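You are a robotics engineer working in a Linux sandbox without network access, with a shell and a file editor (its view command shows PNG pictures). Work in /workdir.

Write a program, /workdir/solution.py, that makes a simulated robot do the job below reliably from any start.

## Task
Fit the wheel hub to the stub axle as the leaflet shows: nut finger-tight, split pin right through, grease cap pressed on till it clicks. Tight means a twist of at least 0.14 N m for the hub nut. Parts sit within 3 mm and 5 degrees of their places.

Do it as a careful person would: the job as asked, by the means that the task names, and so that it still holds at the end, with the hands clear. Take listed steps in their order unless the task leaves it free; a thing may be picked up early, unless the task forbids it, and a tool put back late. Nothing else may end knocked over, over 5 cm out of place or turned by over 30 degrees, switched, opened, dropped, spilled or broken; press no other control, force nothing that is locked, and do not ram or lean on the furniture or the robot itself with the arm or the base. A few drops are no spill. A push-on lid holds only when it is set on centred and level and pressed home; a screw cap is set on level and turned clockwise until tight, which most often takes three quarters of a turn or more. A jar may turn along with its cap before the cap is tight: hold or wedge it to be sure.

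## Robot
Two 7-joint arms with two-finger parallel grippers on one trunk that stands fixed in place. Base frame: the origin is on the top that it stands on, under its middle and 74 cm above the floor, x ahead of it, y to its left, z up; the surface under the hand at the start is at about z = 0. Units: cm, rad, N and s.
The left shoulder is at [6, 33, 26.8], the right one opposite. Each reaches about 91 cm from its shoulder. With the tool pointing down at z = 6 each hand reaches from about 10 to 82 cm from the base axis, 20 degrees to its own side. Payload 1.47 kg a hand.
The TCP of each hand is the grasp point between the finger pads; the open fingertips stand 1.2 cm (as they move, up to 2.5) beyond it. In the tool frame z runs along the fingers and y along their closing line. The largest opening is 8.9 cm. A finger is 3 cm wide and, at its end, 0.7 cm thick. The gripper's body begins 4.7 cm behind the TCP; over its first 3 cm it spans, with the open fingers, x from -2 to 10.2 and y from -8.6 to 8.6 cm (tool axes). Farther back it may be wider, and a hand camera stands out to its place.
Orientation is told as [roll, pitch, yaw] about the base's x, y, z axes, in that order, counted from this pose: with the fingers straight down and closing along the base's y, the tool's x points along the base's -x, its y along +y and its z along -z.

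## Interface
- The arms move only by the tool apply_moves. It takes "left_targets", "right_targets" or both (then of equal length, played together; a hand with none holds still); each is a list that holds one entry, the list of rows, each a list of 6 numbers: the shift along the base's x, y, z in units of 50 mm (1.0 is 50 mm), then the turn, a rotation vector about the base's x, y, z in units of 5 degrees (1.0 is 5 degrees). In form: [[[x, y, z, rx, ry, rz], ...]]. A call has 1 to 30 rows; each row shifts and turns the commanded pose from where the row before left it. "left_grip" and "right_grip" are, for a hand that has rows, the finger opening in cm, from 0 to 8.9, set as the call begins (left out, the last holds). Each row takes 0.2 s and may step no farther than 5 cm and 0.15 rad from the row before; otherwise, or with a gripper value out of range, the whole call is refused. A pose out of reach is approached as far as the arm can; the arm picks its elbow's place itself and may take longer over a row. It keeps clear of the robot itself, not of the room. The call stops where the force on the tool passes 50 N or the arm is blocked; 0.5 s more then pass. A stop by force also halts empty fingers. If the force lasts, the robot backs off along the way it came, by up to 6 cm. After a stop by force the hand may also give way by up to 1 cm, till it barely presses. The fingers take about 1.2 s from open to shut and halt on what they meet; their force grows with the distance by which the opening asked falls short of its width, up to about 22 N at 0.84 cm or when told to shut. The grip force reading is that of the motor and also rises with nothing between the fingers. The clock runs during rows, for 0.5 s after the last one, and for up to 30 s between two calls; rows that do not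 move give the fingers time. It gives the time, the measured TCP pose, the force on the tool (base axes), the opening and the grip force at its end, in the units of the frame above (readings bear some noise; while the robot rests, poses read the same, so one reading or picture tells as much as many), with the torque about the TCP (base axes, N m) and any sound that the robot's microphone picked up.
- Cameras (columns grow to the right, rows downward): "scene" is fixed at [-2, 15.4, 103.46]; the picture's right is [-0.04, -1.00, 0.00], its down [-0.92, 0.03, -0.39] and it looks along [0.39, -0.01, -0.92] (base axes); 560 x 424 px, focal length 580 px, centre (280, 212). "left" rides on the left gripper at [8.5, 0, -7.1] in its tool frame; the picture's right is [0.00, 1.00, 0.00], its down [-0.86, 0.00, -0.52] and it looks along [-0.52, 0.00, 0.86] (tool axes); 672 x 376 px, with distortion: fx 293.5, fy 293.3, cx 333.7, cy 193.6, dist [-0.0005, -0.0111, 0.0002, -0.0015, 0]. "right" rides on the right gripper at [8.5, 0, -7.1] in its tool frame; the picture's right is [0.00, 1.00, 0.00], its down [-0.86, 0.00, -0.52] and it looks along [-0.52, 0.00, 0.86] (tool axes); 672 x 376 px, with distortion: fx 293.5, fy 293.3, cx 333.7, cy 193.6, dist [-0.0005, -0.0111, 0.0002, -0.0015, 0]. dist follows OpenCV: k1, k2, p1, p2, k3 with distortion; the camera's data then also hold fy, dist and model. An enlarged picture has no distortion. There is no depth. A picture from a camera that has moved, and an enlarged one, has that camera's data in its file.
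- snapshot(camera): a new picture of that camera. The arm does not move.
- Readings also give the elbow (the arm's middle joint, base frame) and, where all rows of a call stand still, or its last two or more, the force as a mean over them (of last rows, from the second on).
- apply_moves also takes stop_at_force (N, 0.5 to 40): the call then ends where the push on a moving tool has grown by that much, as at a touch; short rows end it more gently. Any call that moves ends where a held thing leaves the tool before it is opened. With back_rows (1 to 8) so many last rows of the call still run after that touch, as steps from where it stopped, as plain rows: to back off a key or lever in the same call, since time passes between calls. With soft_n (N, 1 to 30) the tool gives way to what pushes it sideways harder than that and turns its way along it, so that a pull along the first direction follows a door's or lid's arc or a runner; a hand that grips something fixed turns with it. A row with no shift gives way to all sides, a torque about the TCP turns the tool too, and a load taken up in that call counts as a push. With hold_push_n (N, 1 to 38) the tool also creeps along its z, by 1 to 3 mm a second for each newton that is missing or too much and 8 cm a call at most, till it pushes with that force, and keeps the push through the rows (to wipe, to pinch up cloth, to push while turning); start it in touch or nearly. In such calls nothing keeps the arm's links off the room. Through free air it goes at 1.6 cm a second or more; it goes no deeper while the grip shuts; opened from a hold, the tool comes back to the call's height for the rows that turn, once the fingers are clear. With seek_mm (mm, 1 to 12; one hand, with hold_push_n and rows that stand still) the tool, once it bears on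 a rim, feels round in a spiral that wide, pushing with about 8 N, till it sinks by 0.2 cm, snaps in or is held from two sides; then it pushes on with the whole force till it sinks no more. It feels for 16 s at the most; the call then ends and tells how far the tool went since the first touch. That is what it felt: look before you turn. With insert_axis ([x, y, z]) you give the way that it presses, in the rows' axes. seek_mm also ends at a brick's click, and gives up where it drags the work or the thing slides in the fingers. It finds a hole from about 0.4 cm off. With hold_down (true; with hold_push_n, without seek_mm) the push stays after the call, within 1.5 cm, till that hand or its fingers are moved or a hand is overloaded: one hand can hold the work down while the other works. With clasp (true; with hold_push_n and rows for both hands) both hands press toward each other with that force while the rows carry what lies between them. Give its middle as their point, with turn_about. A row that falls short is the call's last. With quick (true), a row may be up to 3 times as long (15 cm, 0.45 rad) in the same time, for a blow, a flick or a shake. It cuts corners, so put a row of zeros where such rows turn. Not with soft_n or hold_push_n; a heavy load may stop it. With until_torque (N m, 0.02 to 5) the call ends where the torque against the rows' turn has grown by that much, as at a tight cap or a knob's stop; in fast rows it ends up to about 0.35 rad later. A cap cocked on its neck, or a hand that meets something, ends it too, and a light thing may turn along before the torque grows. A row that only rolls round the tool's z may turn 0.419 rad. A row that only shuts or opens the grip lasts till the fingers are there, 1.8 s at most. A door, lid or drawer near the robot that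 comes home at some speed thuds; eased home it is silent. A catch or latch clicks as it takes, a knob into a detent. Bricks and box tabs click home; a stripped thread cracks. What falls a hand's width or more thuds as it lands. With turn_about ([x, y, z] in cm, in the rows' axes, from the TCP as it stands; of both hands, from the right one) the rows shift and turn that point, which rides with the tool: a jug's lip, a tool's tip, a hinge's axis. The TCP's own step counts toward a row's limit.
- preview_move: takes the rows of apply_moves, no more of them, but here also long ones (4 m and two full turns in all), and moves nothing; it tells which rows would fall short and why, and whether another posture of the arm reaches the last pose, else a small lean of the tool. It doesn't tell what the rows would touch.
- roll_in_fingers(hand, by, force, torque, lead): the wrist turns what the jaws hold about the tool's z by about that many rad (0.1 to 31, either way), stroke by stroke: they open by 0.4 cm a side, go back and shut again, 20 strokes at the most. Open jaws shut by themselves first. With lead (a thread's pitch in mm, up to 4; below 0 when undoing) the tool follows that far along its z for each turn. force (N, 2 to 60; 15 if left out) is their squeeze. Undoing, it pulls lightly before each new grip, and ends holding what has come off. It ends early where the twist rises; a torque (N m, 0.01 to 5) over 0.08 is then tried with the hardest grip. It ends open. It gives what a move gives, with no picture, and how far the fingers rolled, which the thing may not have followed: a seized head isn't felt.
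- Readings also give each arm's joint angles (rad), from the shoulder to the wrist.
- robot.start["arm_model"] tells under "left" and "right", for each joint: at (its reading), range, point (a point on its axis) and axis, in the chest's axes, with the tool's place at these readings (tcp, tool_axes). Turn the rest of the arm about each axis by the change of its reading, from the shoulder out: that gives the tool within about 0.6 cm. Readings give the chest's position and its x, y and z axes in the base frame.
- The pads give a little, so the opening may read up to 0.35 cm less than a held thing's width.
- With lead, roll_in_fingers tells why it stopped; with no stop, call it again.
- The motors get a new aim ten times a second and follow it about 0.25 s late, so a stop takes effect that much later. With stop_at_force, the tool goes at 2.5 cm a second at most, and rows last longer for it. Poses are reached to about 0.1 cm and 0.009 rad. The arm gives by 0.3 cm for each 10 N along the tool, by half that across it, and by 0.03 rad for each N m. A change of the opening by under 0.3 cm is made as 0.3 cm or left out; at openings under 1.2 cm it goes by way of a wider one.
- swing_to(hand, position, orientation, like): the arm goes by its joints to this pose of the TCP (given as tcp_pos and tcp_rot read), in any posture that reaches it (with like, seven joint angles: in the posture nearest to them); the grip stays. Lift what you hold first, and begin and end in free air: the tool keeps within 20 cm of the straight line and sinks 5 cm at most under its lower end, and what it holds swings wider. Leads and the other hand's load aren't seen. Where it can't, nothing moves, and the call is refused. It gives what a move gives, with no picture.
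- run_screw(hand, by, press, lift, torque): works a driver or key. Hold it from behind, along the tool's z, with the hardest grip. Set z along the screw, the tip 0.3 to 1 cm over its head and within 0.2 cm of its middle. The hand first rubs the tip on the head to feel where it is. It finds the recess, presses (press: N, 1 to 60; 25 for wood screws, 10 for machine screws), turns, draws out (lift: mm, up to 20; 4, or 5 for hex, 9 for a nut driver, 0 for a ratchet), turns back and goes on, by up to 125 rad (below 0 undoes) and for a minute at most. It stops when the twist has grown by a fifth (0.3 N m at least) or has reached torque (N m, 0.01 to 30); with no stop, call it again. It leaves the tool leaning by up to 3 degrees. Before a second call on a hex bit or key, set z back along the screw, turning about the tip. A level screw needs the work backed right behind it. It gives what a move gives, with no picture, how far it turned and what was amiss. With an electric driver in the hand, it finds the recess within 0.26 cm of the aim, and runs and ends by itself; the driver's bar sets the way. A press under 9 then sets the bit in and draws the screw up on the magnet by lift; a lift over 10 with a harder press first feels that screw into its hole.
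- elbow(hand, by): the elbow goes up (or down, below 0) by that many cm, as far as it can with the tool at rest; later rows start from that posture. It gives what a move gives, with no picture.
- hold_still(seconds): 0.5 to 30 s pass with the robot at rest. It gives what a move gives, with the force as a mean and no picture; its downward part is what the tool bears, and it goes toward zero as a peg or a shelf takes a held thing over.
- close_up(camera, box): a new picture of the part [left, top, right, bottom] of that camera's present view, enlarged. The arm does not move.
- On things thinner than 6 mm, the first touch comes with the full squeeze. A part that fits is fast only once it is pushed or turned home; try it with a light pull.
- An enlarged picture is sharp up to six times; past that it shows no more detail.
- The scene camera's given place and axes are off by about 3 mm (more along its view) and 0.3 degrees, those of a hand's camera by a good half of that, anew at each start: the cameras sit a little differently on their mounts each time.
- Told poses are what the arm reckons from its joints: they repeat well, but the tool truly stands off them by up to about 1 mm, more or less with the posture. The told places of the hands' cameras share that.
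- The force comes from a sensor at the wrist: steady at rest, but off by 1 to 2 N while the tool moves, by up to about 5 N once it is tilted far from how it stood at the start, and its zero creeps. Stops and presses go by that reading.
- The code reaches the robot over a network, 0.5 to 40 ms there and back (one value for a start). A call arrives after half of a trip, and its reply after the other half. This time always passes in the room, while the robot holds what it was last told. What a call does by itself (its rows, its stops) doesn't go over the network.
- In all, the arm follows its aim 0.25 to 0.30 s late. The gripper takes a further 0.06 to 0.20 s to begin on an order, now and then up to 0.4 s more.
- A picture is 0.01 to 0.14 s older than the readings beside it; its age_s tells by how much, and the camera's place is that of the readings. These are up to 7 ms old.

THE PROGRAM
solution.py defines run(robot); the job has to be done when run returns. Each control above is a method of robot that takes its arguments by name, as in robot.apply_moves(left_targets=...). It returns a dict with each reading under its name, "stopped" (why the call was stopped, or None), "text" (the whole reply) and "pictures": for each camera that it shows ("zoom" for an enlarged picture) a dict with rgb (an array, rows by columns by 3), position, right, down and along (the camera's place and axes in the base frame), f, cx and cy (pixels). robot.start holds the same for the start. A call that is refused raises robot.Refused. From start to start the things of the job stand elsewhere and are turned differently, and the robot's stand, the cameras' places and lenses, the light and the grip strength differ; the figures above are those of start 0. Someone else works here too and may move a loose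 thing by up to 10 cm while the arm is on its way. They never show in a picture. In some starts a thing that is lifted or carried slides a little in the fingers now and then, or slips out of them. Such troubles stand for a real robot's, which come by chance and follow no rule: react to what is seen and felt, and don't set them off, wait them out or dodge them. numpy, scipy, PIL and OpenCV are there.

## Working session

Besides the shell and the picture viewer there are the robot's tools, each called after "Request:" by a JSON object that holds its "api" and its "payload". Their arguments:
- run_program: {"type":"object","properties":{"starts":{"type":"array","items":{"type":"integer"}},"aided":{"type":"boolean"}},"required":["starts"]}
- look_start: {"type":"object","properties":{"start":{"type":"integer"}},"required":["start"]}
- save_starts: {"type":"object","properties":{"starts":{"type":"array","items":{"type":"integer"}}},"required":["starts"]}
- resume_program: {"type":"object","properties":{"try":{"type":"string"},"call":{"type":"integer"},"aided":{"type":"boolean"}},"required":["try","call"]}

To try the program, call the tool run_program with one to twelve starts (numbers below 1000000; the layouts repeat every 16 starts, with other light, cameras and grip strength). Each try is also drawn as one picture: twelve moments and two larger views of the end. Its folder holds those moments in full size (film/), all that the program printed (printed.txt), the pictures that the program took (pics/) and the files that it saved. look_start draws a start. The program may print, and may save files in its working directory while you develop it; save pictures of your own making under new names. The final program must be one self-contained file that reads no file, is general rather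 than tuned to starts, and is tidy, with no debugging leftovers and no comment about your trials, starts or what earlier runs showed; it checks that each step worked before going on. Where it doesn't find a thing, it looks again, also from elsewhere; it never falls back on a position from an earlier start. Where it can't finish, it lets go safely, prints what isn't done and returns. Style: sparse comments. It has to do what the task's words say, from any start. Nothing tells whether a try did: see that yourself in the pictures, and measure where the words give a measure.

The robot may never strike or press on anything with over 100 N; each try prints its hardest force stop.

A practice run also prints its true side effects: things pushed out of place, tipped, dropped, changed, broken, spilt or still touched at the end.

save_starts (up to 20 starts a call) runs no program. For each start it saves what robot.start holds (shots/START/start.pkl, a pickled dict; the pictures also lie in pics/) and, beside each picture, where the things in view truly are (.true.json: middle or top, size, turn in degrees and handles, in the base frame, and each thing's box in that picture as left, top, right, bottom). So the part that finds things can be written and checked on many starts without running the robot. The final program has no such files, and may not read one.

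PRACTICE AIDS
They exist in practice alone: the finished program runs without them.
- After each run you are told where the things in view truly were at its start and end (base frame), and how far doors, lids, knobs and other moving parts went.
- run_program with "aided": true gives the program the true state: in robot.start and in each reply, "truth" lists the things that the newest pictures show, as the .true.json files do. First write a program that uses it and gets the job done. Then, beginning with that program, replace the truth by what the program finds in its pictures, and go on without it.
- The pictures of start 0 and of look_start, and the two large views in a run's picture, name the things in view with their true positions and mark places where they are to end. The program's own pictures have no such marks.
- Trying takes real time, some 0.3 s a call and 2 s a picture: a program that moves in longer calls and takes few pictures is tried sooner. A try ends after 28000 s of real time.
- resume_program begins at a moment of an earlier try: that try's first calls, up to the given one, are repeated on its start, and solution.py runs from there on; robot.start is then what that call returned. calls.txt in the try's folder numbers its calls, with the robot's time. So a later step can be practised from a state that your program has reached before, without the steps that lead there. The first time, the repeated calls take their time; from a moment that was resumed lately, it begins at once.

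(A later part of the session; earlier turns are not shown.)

```bash
cd /workdir && cat src/d_stray.py src/e_room.py; sed -n 1,212p src/c_parts.py | head -130
```

```text
# ---------------------------------------------------------------- parts that lie any way up

def contour(kind, towards, count=None):
    """The edges that show from that direction, both in the part's own frame."""
    if kind is PIN:
        side = 0.15 * unit(np.cross([1, 0, 0], towards))
        legs = [[(0.55, 0, 0.15) + way * side, (3.5, 0, 0.15) + way * side] for way in (1, -1)]
        return circles(PIN.rims, count=count) + segments(legs, 0.25 if count else 0.08)
    if kind is NUT:
        face, edges = kind.height * (towards[2] > 0), []
        for a, b in polygon([1.37 * heading(k * PI / 3) for k in range(6)]):
            shows = (a + b) @ towards > 0
            edges += polygon([a, b, b + UP, a + UP]) if shows else [(a + face * UP, b + face * UP)]
        return circles([(0.825, face, 0)], count=count) + segments(edges, 0.35 if count else 0.1)
    facing, rise = bearing(towards), towards[2] / (flat(towards) + 1e-9)
    upper = [(radius, z) for radius, z, side in kind.rims if side == 0]
    lower = kind.underside or [(radius, kind.height - z) for radius, z in upper]
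    corners = np.array([(0, 0), *kind.profile, (0, kind.height)])
    steps = np.diff(corners, axis=0)
    shows_from = steps[:, 0] * rise / np.maximum(steps[:, 1], 1e-6)
    outline = Outline(np.zeros((0, 3)), np.zeros((0, 3)))
    if abs(rise) > 0.2:
        outline += circles([(radius, z, 0) for radius, z in (upper if rise > 0 else lower)], count=count)
    for (radius, z), below, above, limits in zip(corners[1:], steps, steps[1:], zip(shows_from, shows_from[1:])):
        rim = circles([(radius, z, 0)], facing, count)
        if below[0] * above[1] > below[1] * above[0]:
            outline += rim.pick(rim.points @ heading(facing) > radius * min(limits))
        if above[1] > 0.4 and abs(limits[1]) < 0.9:
            sides = [heading(facing + way * np.arccos(limits[1])) for way in (1, -1)]
            outline += segments([[radius * out + z * UP, (radius + above[0]) * out + (z + above[1]) * UP] for out in sides],
                                0.35 if count else 0.1)
    return outline


def attitudes(kind):
    """A fair sample of the ways in which the part can lie."""
    if kind is PIN:
        return [turned(UP * yaw) @ turned([0, pitch, 0])
                for yaw, pitch in product(np.arange(0, 2 * PI, 0.08), (0, 0.25, -0.25))]
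    tilts = np.linspace(0, PI, 15)[:None if kind.underside else 8]
    return [turned(tilt * heading(way)) @ turned(UP * (way + spin))
            for tilt, spin in product(tilts, np.arange(4 if kind is NUT else 1) * PI / 12)
            for way in np.linspace(0, 2 * PI, 1 + int(27 * np.sin(tilt)), endpoint=False)]


def fit_stray(views, kind, place, span, grounds, fixed, loose):
    """The part in whatever pose fits the views best, within span of the place and a little above one of the grounds."""
    first, centre, hull = views[0], kind.centre, kind.hull
    solids, tinted = [solid for solid in fixed + loose if solid.distance(at_height(place, 5)[None])[0] < span + 8], {}
    for view in views:
        colours = np.dstack([view.tint, view.light])
        mask = (np.clip(colours, *kind.colour) == colours).all(-1) & ~view.bare
        tinted[view] = ndimage.maximum_filter(mask, int(0.5 * view.scale(place)) + 1).astype(np.float32)

    def seen(view, foot, axes, count=None):
        return contour(kind, (view.place - foot - axes @ centre) @ axes, count)

    def colour(view, outline, feet, axes):
        return view.lookup(tinted[view], feet[:, None] + outline.points[::5] @ axes.T).mean(1) ** 0.5

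    def score(view, feet, axes, width):
        outline = seen(view, feet.mean(0), axes, 20)
        crosswise = Outline(outline.points, np.cross(outline.tangents, (view.place - feet.mean(0)) @ axes))
        edges = search(view, outline, feet, width, axes) - 0.6 * search(view, crosswise, feet, width, axes)
        return edges * colour(view, outline, feet, axes)

    def free(feet, axes):
        clear = feet[:, 2] + (hull @ axes[2]).min() > -0.4
        for solid in solids:
            clear &= solid.distance(feet + axes @ centre) > -0.35
        return feet[clear]

    guesses = []
    for axes, ground in product(attitudes(kind), grounds):
        feet = lattice(at_height(place - axes @ centre, ground - (hull @ axes[2]).min()), span, 0.2)
        feet = free(feet[colour(first, seen(first, feet.mean(0), axes, 20), feet, axes) > 0.6], axes)
        if len(feet):
            scores = score(first, feet, axes, 0.12)
            guesses.append((scores.max(), feet[scores.argmax()], axes))
    starts = []
    for _, foot, axes in sorted(guesses, key=lambda guess: -guess[0])[:150]:
        ray = unit(first.place - foot)
        feet = free(np.vstack([lattice(foot + 0.15 * step * ray, 0.12, 0.12) for step in range(-16, 17)]), axes)
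        scores = sum(score(view, feet, axes, 0.1) for view in views)
        starts.append((scores.max(), feet[scores.argmax()], axes))
    things = [Thing(kind, place)]
    for _, foot, axes in sorted(starts, key=lambda start: -start[0])[:12]:
        for reaches in ((0.2, 0.12), (0.08, 0.05, 0.03)):
            sights = [(view, seen(view, foot, axes)) for view in views]
            pose = partial(displaced, foot, axes, centre)
            foot, axes = pose(fit(sights, pose, [0.3, 0.3, 0.3, 0.15, 0.15, 0.15], reaches))
        quality = np.mean([sharpness(view, outline, foot, axes) * colour(view, outline, foot[None], axes)[0]
                           for view, outline in sights])
        if clearance(foot + hull @ axes.T, fixed) > -0.75:
            things.append(Thing.posed(kind, foot, axes, quality))
    return max(things, key=lambda thing: thing.quality)


def displaced(foot, axes, about, by):
    moved = turned(by[3:]) @ axes
    return foot + by[:3] + (axes - moved) @ about, moved




# ---------------------------------------------------------------- what is in the way

@dataclass
class Solid:
    """A convex body: all that lies behind its planes."""
    normals: np.ndarray
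    offsets: np.ndarray

    def distance(self, points):
        return (points @ self.normals.T - self.offsets).max(-1)

    def hit_by(self, origin, rays, margin, within=np.inf):
        slopes = rays @ self.normals.T
        lengths = (self.offsets + margin - self.normals @ origin) / np.where(slopes == 0, 1e-9, slopes)
        return np.where(slopes < 0, lengths, 0).max(1) < np.where(slopes < 0, within, lengths).min(1)

    def hides(self, origin, points):
        return self.hit_by(origin, points - origin, 0, 0.995)


def upright(centre, reaches, top, bottom=-1.0, yaw=0.0):
    """An upright prism whose sides, evenly turned, lie that far from the centre."""
    sides = np.array([heading(yaw + 2 * PI * k / len(reaches)) for k in range(len(reaches))])
    return Solid(np.vstack([sides, UP, -UP]), np.r_[sides @ centre + reaches, top, -bottom])


def column(centre, radius, top, bottom=-1.0):
    return upright(centre, [radius] * 12, top, bottom)


def solids_of(thing):
    foot, top = thing.foot, thing.foot[2] + thing.kind.height
    if thing.kind is not HUB:
        return [column(thing.middle, thing.radius, top)]
    studs = [column(foot + STUD_CIRCLE * heading(thing.yaw + k * PI / 4), 0.75, top, foot[2] + 3) for k in (1, 3, 5, 7)]
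    return [column(foot, 2.7, top), column(foot, HUB.radius, foot[2] + 3.15, foot[2] + 2.5), *studs]


def leaflet_solid(middle, facing):
    ahead, across = heading(facing), heading(facing + PI / 2)
    slope = np.arctan2(LEAFLET_HALF_DEPTH, LEAFLET_HEIGHT)
    faces = [side * ahead * np.cos(slope) + UP * np.sin(slope) for side in (1, -1)]
    normals = np.array(faces + [across, -across, UP, -UP])
    reaches = [LEAFLET_HALF_DEPTH * np.cos(slope)] * 2 + [LEAFLET_HALF_WIDTH] * 2 + [LEAFLET_HEIGHT, -1.0]
    return Solid(normals, normals @ middle + reaches + 1.2)


CAMERA_MAST = column(np.zeros(3), 2.5, 110)
MAST_FITTINGS = [column(np.zeros(3), 5.0, 6), upright(np.zeros(3), [7.3, 4.5, 11, 4.5], 13, 9)]


def block(xs, ys, zs):
    return np.stack(np.meshgrid(xs, ys, zs), -1).reshape(-1, 3)


HAND_BODY = np.vstack([block(np.linspace(-2.1, 2.1, 4), np.linspace(-5, 5, 9), [-4.6]),
                       block(np.linspace(-3.3, 3.3, 4), np.linspace(-5.2, 5.2, 7), [-8, -11.5, -15]),
                       block([-5.8, 5.5], [-1.7, 0, 1.7], [-8, -12]),
                       block([7.3, 9.2, 11], np.linspace(-3, 3, 5), [-6.5, -9.8]),
                       block([-5, 0, 5], [-5, 0, 5], [-17, -21])])
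FINGER_THICKNESS = [(0.0, 0.7), (0.8, 0.7), (1.3, 1.4), (2.6, 1.7), (4.0, 2.0)]


def hand_points(openings):
    """Points on the hand, in its own frame, with the fingers at each of the openings."""
    points = [HAND_BODY]
    for opening in openings:
        for above, thickness in FINGER_THICKNESS:
            across = opening / 2 + np.linspace(0, thickness, 3)
            points.append(block(np.linspace(-1.5, 1.5, 5), np.r_[across, -across], [tip_reach(opening) - above]))
        root, knuckle = (opening / 2 + 2, tip_reach(opening) - 4), (5.7 + 0.35 * opening, -3.3 - 0.37 * opening)
        points += [block([-0.8, 0.8], [-y, y], [z]) for y, z in np.linspace(root, knuckle, 5)[1:]]
    return np.vstack(points)


def clearance(points, solids):
    return min((solid.distance(points).min() for solid in solids), default=np.inf)


def unexplained(view, solids):
    """Patches on the bench that none of the solids accounts for, each as its middle and its size in cm."""
    odd = ~view.bare[::2, ::2]
    rows, columns = np.nonzero(odd)
    rays = view.rays(2 * np.c_[columns, rows])
    odd[rows, columns] = ~np.any([solid.hit_by(view.place, rays, 0.4) for solid in solids], axis=0)
    labels, count = ndimage.label(ndimage.binary_dilation(odd), np.ones((3, 3)))
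    patches = []
    for label in range(1, count + 1):
        patch = labels == label
        pixels = 2.0 * np.argwhere(patch & odd)[:, ::-1]
        if len(pixels) < 5 or not view.holds(pixels, 3).all():
            continue
        places = view.onto(pixels, 1.0)
        middle = (places.min(0) + places.max(0)) / 2
        size = np.linalg.norm(places - middle, axis=1).max()
        around = view.bare[::2, ::2][ndimage.binary_dilation(patch, iterations=2) & ~patch]
        if 0.5 < size < 16 and view.scale(middle) > 3.5 and around.mean() > 0.25:
            patches.append((middle, size))
    return patches


# ---------------------------------------------------------------- the parts

@dataclass(eq=False)
class Kind:
    """A part. Radii and heights are taken from the middle of its foot."""
    name: str
    profile: list                   # outer corners (radius, height)
    rims: list                      # round edges, as circles() takes them
    face: list                      # circles (radius, height) on its upper side
    colour: tuple                   # bounds of that side's two tints and of its brightness
    width: float                    # where the fingers take it
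    tips: tuple                     # between which heights the fingertips may lie
    seat: float                     # height of its foot on the axle
    astride: float = 2.3            # opening at which the fingertips pass the axle and land on its top
    marks: Outline = None           # edges that show how it is turned
    period: float = 0.0             # turn after which it looks the same
    squeeze: float = 0.0            # opening that is asked for to hold it
    flanks: Outline = None          # straight edges that show from their own side only
    waist: float = 0.0              # height at which it is taken when it lies askew
    on_side: float = PI / 2         # its tilt when it lies on its side
    underside: list = None          # circles (radius, height) on its lower side, where that differs from the upper

    @property
    def radius(self):
        return max(radius for radius, _ in self.profile)

    @property
    def height(self):
        return max(z for _, z in self.profile)

    @property
    def centre(self):
        return np.array([EYE_TO_MIDDLE * (self is PIN), 0, self.height / 2])

    @property
    def hull(self):
        points = circles([(radius, z, 0) for radius, z in self.profile], count=16).points
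        return np.vstack([points, LEGS.points[::6]]) if self is PIN else points

    def outline(self, view, foot, axes=np.eye(3)):
        facing = bearing((view.place - foot) @ axes)
        outline = circles(self.rims, facing)
        if self.flanks:
            outline += self.flanks.pick(np.cross(UP, self.flanks.tangents) @ heading(facing) > 0.3)
        return outline + self.marks if self.marks else outline


def bevelled(inner, outer, z):
    """The edges of a flat ring-shaped face with bevels on both sides."""
    return [(inner, z, 0), (outer, z, 0), (inner - 0.05, z - 0.05, -1), (outer + 0.045, z - 0.045, 1)]


def polygon(corners):
    return list(zip(corners, np.roll(corners, 1, 0)))


def repeated(outline, count):
    turns = [turned(UP * 2 * PI * k / count) for k in range(count)]
    return Outline(np.vstack([outline.points @ t.T for t in turns]), np.vstack([outline.tangents @ t.T for t in turns]))


STUD_CIRCLE, STUD_TOP = 4.85, 5.3
STUD = circles([(0.5, STUD_TOP, 0)], count=16)
STUDS = repeated(Outline(STUD.points + STUD_CIRCLE * heading(PI / 4), STUD.tangents), 4)
FLATS = repeated(segments([[(-0.58, 1.13, 1.0), (0.58, 1.13, 1.0)]]), 6)
FLANKS = repeated(segments([[(-0.62, 1.2, z), (0.62, 1.2, z)] for z in (0.93, 0.07)]), 6)
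POSTS = repeated(segments(polygon([(x, y, 1.7) for x, y in ((-0.19, 0.9), (0.19, 0.9), (0.19, 1.09), (-0.19, 1.09))])), 6)
LEGS = segments([[(0.55, side, 0.15), (3.45, side, 0.15)] for side in (-0.15, 0.15)], 0.08)
STEEL, BLACK = ((-0.15, -0.15, 0.5), (0.12, 0.4, 9)), ((-0.15, -0.2, 0), (0.18, 0.25, 0.85))
BRASS, BROWN = ((-0.3, -0.1, 0.5), (0.1, 1.3, 9)), ((-0.6, 0, 0.2), (-0.15, 0.4, 1.0))
ORANGE = (-1, 0.4, 0.4), (-0.2, 1.5, 9)

SEAL = Kind("grease seal", [(2.8, 0), (2.8, 0.7)], bevelled(2.2, 2.75, 0.7) + [(2.8, 0.03, 1), (2.14, 0.03, -1)],
            [(2.47, 0.7)], BROWN, width=5.6, tips=(0, 0.3), seat=4.2, astride=4.5, squeeze=4.0, waist=0.35)
LARGE = Kind("large bearing", [(2.45, 0), (2.06, 1.5)], bevelled(1.42, 2.02, 1.5) + [(1.67, 1.5, 0)],
             [(1.85, 1.5)], BRASS, width=4.8, tips=(0, 0.3), seat=5.0,
             waist=0.1, on_side=1.82, underside=[(1.38, 0), (1.96, 0)])
SPACER = Kind("bearing spacer", [(1.71, 0), (1.71, 2.3)], bevelled(1.43, 1.67, 2.3) + [(1.71, 0.03, 1)],
              [(1.55, 2.3)], BLACK, width=3.4, tips=(0.5, 1.5), seat=6.5, waist=1.15)
HUB = Kind("wheel hub", [(2.9, 0), (2.9, 2.55), (5.7, 2.55), (5.7, 3.15), (2.58, 3.15), (2.58, 5.4)],
           [(2.06, 5.4, 0), (2.49, 5.4, 0), (2.58, 5.3, 1), (5.68, 3.15, 0)],
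           [(2.28, 5.4), (5.4, 3.15)], STEEL, width=5.16, tips=(3.35, 4.0), seat=5.05, astride=4.1,
           marks=STUDS, period=PI / 2, waist=4.4, underside=[(2.5, 0)])
SMALL = Kind("small bearing", [(1.6, 0), (2.0, 1.4)], bevelled(1.02, 1.94, 1.4) + [(1.56, 1.4, 0)],
             [(1.75, 1.4)], BRASS, width=4.0, tips=(0.45, 1.0), seat=8.8,
             waist=1.3, on_side=1.3, underside=[(1.0, 0), (1.3, 0)])
WASHER = Kind("thrust washer", [(1.8, 0), (1.8, 0.5)], bevelled(0.9, 1.75, 0.5),
              [(1.1, 0.5), (1.55, 0.5)], STEEL, width=3.6, tips=(0.07, 0.27), seat=10.2, waist=0.25)
NUT = Kind("hub nut", [(1.39, 0), (1.39, 1.0)], [(0.825, 1.0, 0)],
           [(0.98, 1.0)], STEEL, width=2.4, tips=(0.1, 0.65), seat=11.6, astride=1.9,
           marks=FLATS, period=PI / 3, flanks=FLANKS, waist=0.5)
LOCK = Kind("nut lock", [(1.66, 0), (1.66, 0.87), (1.1, 0.87), (1.1, 1.7)],
            [(0.88, 0.87, 0), (1.59, 0.87, 0), (1.65, 0.03, 1)],
            [(1.38, 0.87)], BRASS, width=3.3, tips=(0.1, 0.55), seat=11.0, marks=POSTS, period=PI / 3,
            waist=0.45, underside=[(1.48, 0), (0.88, 0.72)])
PIN = Kind("split pin", [(0.52, 0), (0.52, 0.3)], [(0.5, 0.15, 0), (0.25, 0.15, 0)],
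           [(0.38, 0.2)], STEEL, width=1.0, tips=(0, 0.06), seat=12.05, marks=LEGS, period=2 * PI, waist=0.15)
RING = Kind("centring ring", [(2.95, 0), (2.95, 1.0)], bevelled(2.68, 2.9, 1.0) + [(2.95, 0.03, 1)],
            [(2.79, 1.0)], ORANGE, width=5.9, tips=(0.1, 0.55), seat=8.15, astride=5.45, waist=0.5)
CAP = Kind("grease cap", [(2.8, 0), (2.8, 0.85), (2.42, 0.85), (2.42, 3.56), (2.08, 3.9)],
           [(2.08, 3.9, 0), (2.4, 3.56, 1), (2.78, 0.85, 1)],
           [(0.7, 3.9), (1.7, 3.9)], STEEL, width=4.85, tips=(1.5, 2.5), seat=9.8, astride=2.6,
           waist=0.45, on_side=1.71, underside=[(2.67, 0)])
ORDER = [SEAL, LARGE, SPACER, HUB, SMALL, WASHER, NUT, LOCK, PIN, RING, CAP]
RIB_TOP, EYE_TO_MIDDLE = 1.3, 1.55


@dataclass
class Thing:
    kind: Kind
    foot: np.ndarray
    yaw: float = 0.0
    quality: float = 0.0
    tilt: tuple = (0.0, 0.0, 0.0)   # as a rotation vector

    @classmethod
    def posed(cls, kind, foot, axes, quality):
        level = np.cross(UP, axes[:, 2])
        tilt = np.arctan2(flat(level), axes[2, 2]) * heading(bearing(level))
        return cls(kind, foot, bearing(turned(-tilt) @ axes[:, 0]), quality, tilt)

    @property
    def axes(self):
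        return turned(self.tilt) @ turned(UP * self.yaw)

    @property
    def up(self):
        return self.axes[:, 2]
```

```bash
cd /workdir && ls runs | tail -12; cat dev/rl; cat dev/hack_drop.py; for s in 76 77 78 81; do echo == $s; grep -n "========" runs/047_start$s/log.txt | tail -1 | cut -c1-100; done
```

```text
046_start78
046_start79
046_start80
046_start81
046_start82
047_start75
047_start76
047_start77
047_start78
047_start80
047_start81
048_start80
#!/bin/bash
# rescue log: run t0 t1
/workdir/dev/lg $1 $2 $3 400 | grep -vE 'fit_stray|approach|note ->|look_round|axle_in|put_back|state |plan_grasp|measure_hold|lower ->|on_axle|nip_up' | sed -e 's/the fingers did not get round the part/NOTROUND/; s/TROUBLE in/!!/; s/ Mz[-0-9.]*//; s/stopped in row/st/; s/the held thing left the tool/LEFT/' | grep -vE "fit_stray.* q0\.(0|1)" | cut -c1-${4:-190}

_bring=Job.bring; DONE=set(); RNG=[]
def bring(s,hold,place,yaws):
    kind,arm=hold.kind,s.arm
    if not RNG: RNG.append(np.random.default_rng(int(abs(arm.axle[0])*1e5)%100000))
    rng=RNG[0]; first=kind not in DONE; DONE.add(kind)
    if first and rng.random()<{SEAL:.3,LARGE:.5,SPACER:.3,HUB:.2,NUT:.4}.get(kind,.75):
        yaw=min(yaws,key=lambda y:yaws[y]+s.awkwardness(*hold.tool_pose(place(y),y)))
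        way=s.plan_way(*hold.tool_pose(place(yaw),yaw),np.vstack([hand_points([arm.opening]),s.load]),s.obstacles(arm))
        u=rng.random(); g=min(8.9,kind.width+1.0)
        with suppress(Dropped):
            if u<0.15: phase='lift'; arm.shift(0.5*UP,grip=g)
            elif u<0.3: phase='rise'; arm.move(at_height(arm.aim,way[0][0][2]),grip=g)
            else:
                arm.move(at_height(arm.aim,way[0][0][2])); k=int(rng.integers(0,max(1,len(way)-3))); phase=f'way {k}/{len(way)}'
                if k: arm.follow(way[1:k+1])
                arm.follow(way[k+1:k+4],grip=g)
        L('HACK DROP',kind.name,phase); raise Dropped('hack '+kind.name)
    return _bring(s,hold,place,yaws)
Job.bring=bring
== 76
66: 326.9 fit -> None ======== bearing spacer #189
== 77
97: 490.9 fit -> None ======== wheel hub #284
== 78
73: 316.7 fit -> None ======== wheel hub #204
== 81
78: 698.5 fit -> None ======== large bearing #316
```

```bash
cd /workdir && dev/rl 047_start78 316 900 170 | head -70; echo; dev/rl 047_start77 490 900 170 | head -50
```

```text
 316.7 fit ======== wheel hub #204
 332.8 pick -> <hold [0.03 -0. 2.88] pitch -0.1 yaw 0.0> p[25.87 46.12 9.88] F[0.4 0.1 -0.8] o4.08 g27.3
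 335.1 #217 [31.82,38.43,19.66] F [0.4,0.2,0.2] ['heard: thud']
 336.2 HACK DROP small bearing way 1/12
 336.2 !! slide_on : hack small bearing p[31.82 38.43 19.66] F[0.4 0.2 0.2] o4.96 g0.0
 336.2 #218 [31.77,38.46,19.62] F [0.1,0.2,0.1] ['heard: thud,thud']

 490.9 fit ======== wheel hub #284
 515.0 pick -> <hold [0.26 -0. 3.35] pitch -17.0 yaw 0.1> p[9.88 6.62 10.03] F[-0.2 -0.4 -0.8] o4.03 g25.2
 516.5 #296 [17.85,3.02,20.16] F [-0.4,-0.6,0.0] ['heard: thud']
 517.7 HACK DROP small bearing way 0/10
 517.7 !! slide_on : hack small bearing p[17.85 3.02 20.16] F[-0.4 -0.6 0.] o4.96 g0.1
```

```bash
cd /workdir && cat dev/lg; grep -n "TROUBLE" runs/047_start78/log.txt | head -30 | cut -c1-140; echo;  grep -n "TROUBLE" runs/047_start77/log.txt | head -20 | cut -c1-140; echo;  grep -n "TROUBLE" runs/047_start76/log.txt | head -12 | cut -c1-140; echo;  grep -n "TROUBLE" runs/047_start81/log.txt | head -12 | cut -c1-140
```

```text
#!/bin/bash
# lg run t0 t1
awk -v a=$2 -v b=$3 '$1+0>=a && $1+0<=b' /workdir/runs/$1*/log.txt | sed -e 's/  */ /g; s/\[ /[/g; s/ \]/]/g; s/apply_moves //; s/ -> None//; s/hand out of reach, approached as far as the arm can/OOR/; s/stopped in row/st/; s/ (\(left\|right\) hand)//; s/, /,/g' | cut -c1-${4:-250}
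43: 162.1 TROUBLE in slide_on : hack bearing spacer p[38.23 23.61 19.87] F[ 0.4 -0.1  0. ] Mz0.0 o4.45 g0.2
80: 336.2 TROUBLE in slide_on : hack small bearing p[31.82 38.43 19.66] F[0.4 0.2 0.2] Mz0.0 o4.96 g0.0
108:1209.3 TROUBLE in plan_snatch : there is no room to take the small bearing p[12.7   9.79 33.01] F[ 0.3 -0.4  0.7] Mz0.05 o8.87 g0.0
155:2617.5 TROUBLE in plan_snatch : there is no room to take the small bearing p[12.74  9.82 32.96] F[ 0.1 -0.4  1. ] Mz0.05 o8.87 g0.0
191:3310.5 TROUBLE in plan_snatch : there is no room to take the small bearing p[56.21 56.86 33.01] F[-0.5  0.5  0.1] Mz-0.01 o8.87 g0.0
240:4621.7 TROUBLE in travel : the right arm was held up on its way p[ 18.87 -49.27  32.91] F[-0.2 -0.4  1.1] Mz0.01 o8.87 g0.1
245:4629.1 TROUBLE in travel : the right arm was held up on its way p[ 19.38 -49.02  33.06] F[-3.4  3.7  3.8] Mz-0.22 o8.87 g0.0
250:4636.4 TROUBLE in travel : the right arm was held up on its way p[ 19.71 -49.06  32.96] F[-3.4  3.   3.5] Mz-0.24 o8.87 g0.0
255:4644.5 TROUBLE in travel : the right arm was held up on its way p[ 20.86 -49.03  32.9 ] F[-0.1 -1.3  1. ] Mz0.06 o8.87 g0.1
260:4652.6 TROUBLE in travel : the right arm was held up on its way p[ 21.17 -47.05  33.26] F[-3.8  2.8  3.5] Mz-0.25 o8.87 g0.0
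265:4658.8 TROUBLE in travel : the right arm was held up on its way p[ 21.77 -45.96  33.41] F[-3.   3.   2.7] Mz-0.16 o8.87 g0.0
270:4664.9 TROUBLE in travel : the right arm was held up on its way p[ 22.57 -45.25  33.56] F[-2.3  2.5  2.1] Mz-0.1 o8.87 g0.1
348:6654.8 TROUBLE in plan_snatch : there is no room to take the small bearing p[56.21 56.79 32.97] F[-0.1  1.3  0.5] Mz-0.01 o8.87 g0.0
350:6658.3 TROUBLE in recover : the small bearing could not be stood upright p[56.21 56.79 32.98] F[0.1 1.2 0.5] Mz-0.01 o8.87 g0.0
391:7726.6 TROUBLE in travel : the right arm was held up on its way p[ 39.49 -28.48  32.19] F[-3.7  0.8  2.8] Mz0.06 o8.87 g0.0
396:7733.0 TROUBLE in travel : the right arm was held up on its way p[ 32.64 -38.26  32.02] F[ 1.1 -1.6  1. ] Mz-0.06 o8.87 g0.1
401:7742.8 TROUBLE in travel : the right arm was held up on its way p[ 22.72 -39.94  31.81] F[ 0.9 -0.9  1.7] Mz-0.02 o8.87 g0.0
406:7750.1 TROUBLE in travel : the right arm was held up on its way p[ 29.89 -36.85  33.14] F[-0.8  1.2  3.3] Mz-0.1 o8.87 g0.1
411:7756.0 TROUBLE in travel : the right arm was held up on its way p[ 33.08 -33.56  33.37] F[-1.7  3.4  3.9] Mz-0.08 o8.87 g0.2
465:9019.4 TROUBLE in track_down : the small bearing was not found p[12.73  9.8  33.  ] F[ 0.7 -1.   1.9] Mz0.0 o8.87 g0.1
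503:9675.4 TROUBLE in track_down : the small bearing was not found p[56.24 56.74 33.07] F[-0.4  0.2  1.1] Mz0.03 o8.87 g0.0

24: 101.3 TROUBLE in lower : a part slipped out of the fingers p[29.9  -8.27 14.32] F[ 0.1 -0.1  0.3] Mz0.0 o4.0 g0.1
35: 127.4 TROUBLE in slide_on : hack large bearing p[28.51 -9.08 20.51] F[ 0.5 -0.9  0.6] Mz0.05 o5.85 g0.0
73: 395.4 TROUBLE in slide_on : hack bearing spacer p[23.27  5.86 19.88] F[ 0.  -0.2 -0.1] Mz0.01 o4.37 g0.1
104: 517.7 TROUBLE in slide_on : hack small bearing p[17.85  3.02 20.16] F[-0.4 -0.6  0. ] Mz-0.01 o4.96 g0.1
127:1024.6 TROUBLE in travel : the left arm was held up on its way p[-0.73  2.24 32.98] F[-0.3  0.8  0.5] Mz0.01 o8.85 g0.1
134:1028.3 TROUBLE in travel : the left arm was held up on its way p[-0.73  2.24 32.99] F[-0.2  0.8  0.5] Mz0.02 o8.85 g0.1
140:1033.7 TROUBLE in travel : the left arm was held up on its way p[-1.23  2.88 33.07] F[0.1 0.4 0.8] Mz0.02 o8.85 g0.0
147:1038.1 TROUBLE in travel : the left arm was held up on its way p[-1.28  2.97 33.05] F[0.  0.7 0.4] Mz0.02 o8.85 g0.0
148:1038.1 TROUBLE in track_down : the small bearing was not found p[-1.28  2.97 33.05] F[0.  0.7 0.4] Mz0.02 o8.85 g0.0
156:1071.6 TROUBLE in travel : the left arm was held up on its way p[ 1.5  10.55 23.98] F[0.  0.6 0.7] Mz0.01 o8.85 g0.1
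164:1092.2 TROUBLE in travel : the left arm was held up on its way p[-3.02 13.45 23.97] F[-0.1  1.   0.2] Mz0.01 o1.88 g0.0
172:1099.4 TROUBLE in travel : the left arm was held up on its way p[-2.71 13.67 26.97] F[-0.2  0.9  0.2] Mz0.01 o8.88 g0.0
180:1145.2 TROUBLE in travel : the left arm was held up on its way p[-3.09 13.47 24.  ] F[0.  0.6 0.2] Mz0.01 o1.93 g0.1
187:1152.7 TROUBLE in travel : the left arm was held up on its way p[-3.12 12.94 26.93] F[-0.3  0.7  0.5] Mz-0.01 o8.88 g0.0
192:1159.7 TROUBLE in travel : the left arm was held up on its way p[-3.1  12.96 26.95] F[-0.2  0.6  0.3] Mz0.0 o8.88 g0.1
197:1211.9 TROUBLE in turn_up : a part slipped out of the fingers p[ 3.47 10.23  5.14] F[-0.2  0.6  0.3] Mz0.05 o0.0 g21.1
203:1285.6 TROUBLE in turn_up : a part slipped out of the fingers p[ 1.23 12.34  5.15] F[-0.1  0.5  1.2] Mz-0.04 o0.0 g21.3
209:1350.2 TROUBLE in turn_up : a part slipped out of the fingers p[ 4.   11.52  5.15] F[-0.2  0.9  0.4] Mz0.05 o0.0 g20.4
220:1394.1 TROUBLE in travel : the left arm was held up on its way p[ 0.86 10.8  19.48] F[0.1 0.9 0.9] Mz0.01 o8.88 g0.1
237:1556.2 TROUBLE in travel : a part slipped out of the fingers p[ 7.29 11.63  9.77] F[0.1 0.7 0.4] Mz0.05 o0.0 g21.2

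33: 132.8 TROUBLE in slide_on : hack large bearing p[ 38.78 -20.51  20.41] F[ 0.5 -0.8 -0.1] Mz0.06 o0.0 g20.1
41: 202.1 TROUBLE in travel : a part slipped out of the fingers p[27.86  0.36  9.77] F[-0.8  0.5  0.5] Mz0.01 o3.24 g0.8
71: 342.8 TROUBLE in pick : a part slipped out of the fingers p[ 40.79 -10.9   12.69] F[0.2 0.1 0. ] Mz-0.01 o1.68 g1.4
80: 421.9 TROUBLE in slide_on : hack wheel hub p[ 36.26 -25.54  22.45] F[0.3 0.3 0.5] Mz-0.01 o6.17 g0.0
90: 542.9 TROUBLE in seize : the fingers did not get round the part p[46.68 -7.77  9.33] F[0.5 0.2 0.4] Mz-0.02 o6.48 g0.0
96: 613.0 TROUBLE in seize : the fingers did not get round the part p[46.24 -4.83  8.43] F[0.3 0.3 1. ] Mz-0.07 o6.48 g0.0
102: 685.5 TROUBLE in seize : the fingers did not get round the part p[44.12 -7.24  8.42] F[0.5 0.  0.8] Mz-0.02 o6.48 g0.1
108: 755.1 TROUBLE in seize : the fingers did not get round the part p[44.07 -7.79  8.5 ] F[0.9 0.  1. ] Mz-0.03 o6.48 g0.1
114: 830.1 TROUBLE in seize : the fingers did not get round the part p[46.02 -5.08  8.46] F[0.1 0.5 1.2] Mz-0.05 o6.48 g0.1
120: 897.7 TROUBLE in seize : the fingers did not get round the part p[46.8  -7.76  9.36] F[0.4 0.  1. ] Mz-0.01 o6.48 g0.1
126: 969.9 TROUBLE in seize : the fingers did not get round the part p[44.03 -7.63  8.43] F[ 0.6 -0.2  0.3] Mz-0.01 o6.48 g0.0
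133:1099.9 TROUBLE in seize : the fingers did not get round the part p[45.28 -9.09  9.28] F[0.3 0.2 0.6] Mz-0.01 o6.48 g0.1

24: 108.4 TROUBLE in lower : a part slipped out of the fingers p[ 33.73 -18.82  14.1 ] F[ 0.3 -0.1  0. ] Mz0.0 o3.96 g0.0
39: 154.9 TROUBLE in slide_on : hack large bearing p[31.87 -9.28 20.68] F[ 0.3  0.5 -0.3] Mz0.03 o5.84 g0.1
84: 728.7 TROUBLE in slide_on : hack bearing spacer p[ 31.75 -20.38  19.78] F[ 0.3 -0.5  0. ] Mz0.0 o4.39 g0.0
94: 841.1 TROUBLE in seize : the fingers did not get round the part p[ 16.41 -39.29   8.58] F[ 0.4  0.7 -0.6] Mz0.06 o4.72 g0.0
99: 892.0 TROUBLE in seize : the fingers did not get round the part p[ 16.46 -39.46   8.62] F[ 0.4  0.4 -0.4] Mz0.04 o4.72 g0.1
104: 941.8 TROUBLE in seize : the fingers did not get round the part p[ 16.36 -39.5    8.68] F[ 0.4  0.7 -0.2] Mz0.05 o4.72 g0.1
109: 991.8 TROUBLE in seize : the fingers did not get round the part p[ 16.44 -39.29   8.53] F[ 0.5  0.8 -0.6] Mz0.06 o4.68 g0.0
114:1041.8 TROUBLE in seize : the fingers did not get round the part p[ 16.45 -39.45   8.62] F[ 0.4  0.7 -0.3] Mz0.05 o4.72 g0.0
119:1091.9 TROUBLE in seize : the fingers did not get round the part p[ 16.5  -39.46   8.61] F[ 0.6  0.7 -0.6] Mz0.06 o4.76 g0.1
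124:1142.2 TROUBLE in seize : the fingers did not get round the part p[ 16.5  -39.5    8.75] F[ 0.5  0.6 -0.4] Mz0.04 o4.76 g0.0
129:1193.5 TROUBLE in seize : the fingers did not get round the part p[ 16.49 -39.52   8.73] F[ 0.4  0.7 -0.7] Mz0.05 o4.68 g0.1
131:1195.3 TROUBLE in recover : the bearing spacer could not be stood upright p[ 16.48 -39.51   8.73] F[ 0.6  0.6 -0.9] Mz0.05 o4.68 g0.1
```

```bash
cd /workdir && cp -r src src_bak5 && cat src/a_geom.py | sed -n 1,50p && sed -n 130,212p src/c_parts.py | head -40; cat tmp/t4.py | head -40
```

```text
"""Fits a wheel hub to a stub axle. Units: cm, rad, N."""
from contextlib import suppress
from dataclasses import dataclass
from functools import partial
from itertools import product

import cv2
import numpy as np
from scipy import ndimage
from scipy.optimize import least_squares
from scipy.spatial.transform import Rotation

PI = np.pi
UP = np.array([0.0, 0.0, 1.0])
TOOL_DOWN = np.diag([-1.0, 1.0, -1.0])


class Trouble(Exception):
    """A step did not work."""


class Dropped(Trouble):
    """A part has left the hand."""


class HeldUp(Trouble):
    """An arm did not get where it was sent."""


class Lost(Trouble):
    """A part is nowhere to be seen."""


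# ---------------------------------------------------------------- geometry

def wrap(angle, period=2 * PI):
    return (angle + period / 2) % period - period / 2


def heading(angle):
    return np.array([np.cos(angle), np.sin(angle), 0.0])


def bearing(vector):
    return float(np.arctan2(vector[1], vector[0]))


def flat(vector):
    return float(np.hypot(vector[0], vector[1]))

        return self.axes[:, 2]

    @property
    def centre(self):
        return self.foot + self.axes @ self.kind.centre

    @property
    def middle(self):
        return self.foot + EYE_TO_MIDDLE * heading(self.yaw) * (self.kind is PIN)

    @property
    def radius(self):
        return self.kind.radius + EYE_TO_MIDDLE * (self.kind is PIN)


def stands_out(view, kind, feet):
    """For each of the feet, how well the part would cover what is not ground and leave the ground round it."""
    ground = view.bare | view.blue
    profile, sides = np.array(kind.profile), circles([(1, 0, 0)], count=16).points
    away = feet.mean(0) - view.place
    outermost = (profile[:, :1] - profile[:, 1:] * (sides @ away) / away[2]).argmax(0)
    around = sides * (profile[outermost, :1] + 0.3) + profile[outermost, 1:] * UP
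    face = circles([(radius, z, 0) for radius, z in kind.face], count=16).points
    return view.lookup(~ground, feet[:, None] + face).mean(1) ** 2 * (0.3 + view.lookup(ground, feet[:, None] + around).mean(1))


def place_rims(view, rims, guess, span):
    """The foot of an upright round thing near the guess."""
    facing = bearing(view.place - guess)
    coarse = circles(rims, facing, 36)
    for reach, step in ((span, 0.12), (0.15, 0.04)):
        origins = lattice(guess, reach, step)
        guess = origins[search(view, coarse, origins, step * 0.6).argmax()]
    return guess


def settle(view, kind, guess, rise=0.03):
    """Fits the part to the picture, upright and near the guess; rise is how unsure its height is."""
    foot, yaw = place_rims(view, kind.rims, guess, 0.24), 0.0
    if kind.marks:
import sys; sys.argv=['x','hard']
exec(open('/workdir/tmp/t1.py').read().replace("__name__=='__main__'","0"))
FITS=pickle.load(open('/workdir/tmp/fits.pkl','rb'))
def one(i):
    s=SS[i]; k=s['kind']; j=scene(s); th=Thing(k,*FITS[s['id']]); t0=time.time()
    j.bare_spots=[p for p in lattice(np.array([42.0,0,0]),(32,72),4.0) if 14<p[0]<62 and abs(p[1])<60]
    o=f"{s['id']} {SHORT[k]} t{np.degrees(np.linalg.norm(th.tilt)):.0f} z{th.centre[2]:.1f}"
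    if clearance(th.foot+k.hull@th.axes.T,j.rest)<0: o+=' REST'
    try:
        arm,sn=j.plan_snatch(th,[]); t1=time.time()
        gap=arm.clearance(sn.position,sn.axes,hand_points([sn.opening,sn.width]),j.obstacles(arm))
        load=(th.foot+k.hull@th.axes.T-sn.position)@sn.axes
        o+=f" {'same' if arm is j.arm else 'OTHER'} lean{yaw_and_lean(sn.axes)[1]:.1f} w{sn.width:.1f} gap{gap:.1f}"
        for n,(c,ax) in enumerate(ways_down(th,sn)):
            r=j.free_place(arm,th.centre,ax,load.mean(0))
            if r:
                up=r[1]@sn.axes.T@th.up
                o+=f" -> way{n} c{c:.1f} lean{yaw_and_lean(r[1])[1]:.1f} tilt{np.degrees(np.arccos(up[2])):.0f} dist{flat(r[0]-th.centre):.0f}"; break
        else: o+=' NO PLACE'
        o+=f' {t1-t0:.0f}+{time.time()-t1:.0f}s'
    except Trouble as e: o+=' '+str(e)
    return o
with Pool(2) as p: print('\n'.join(p.map(one,range(len(SS)),1)))
```

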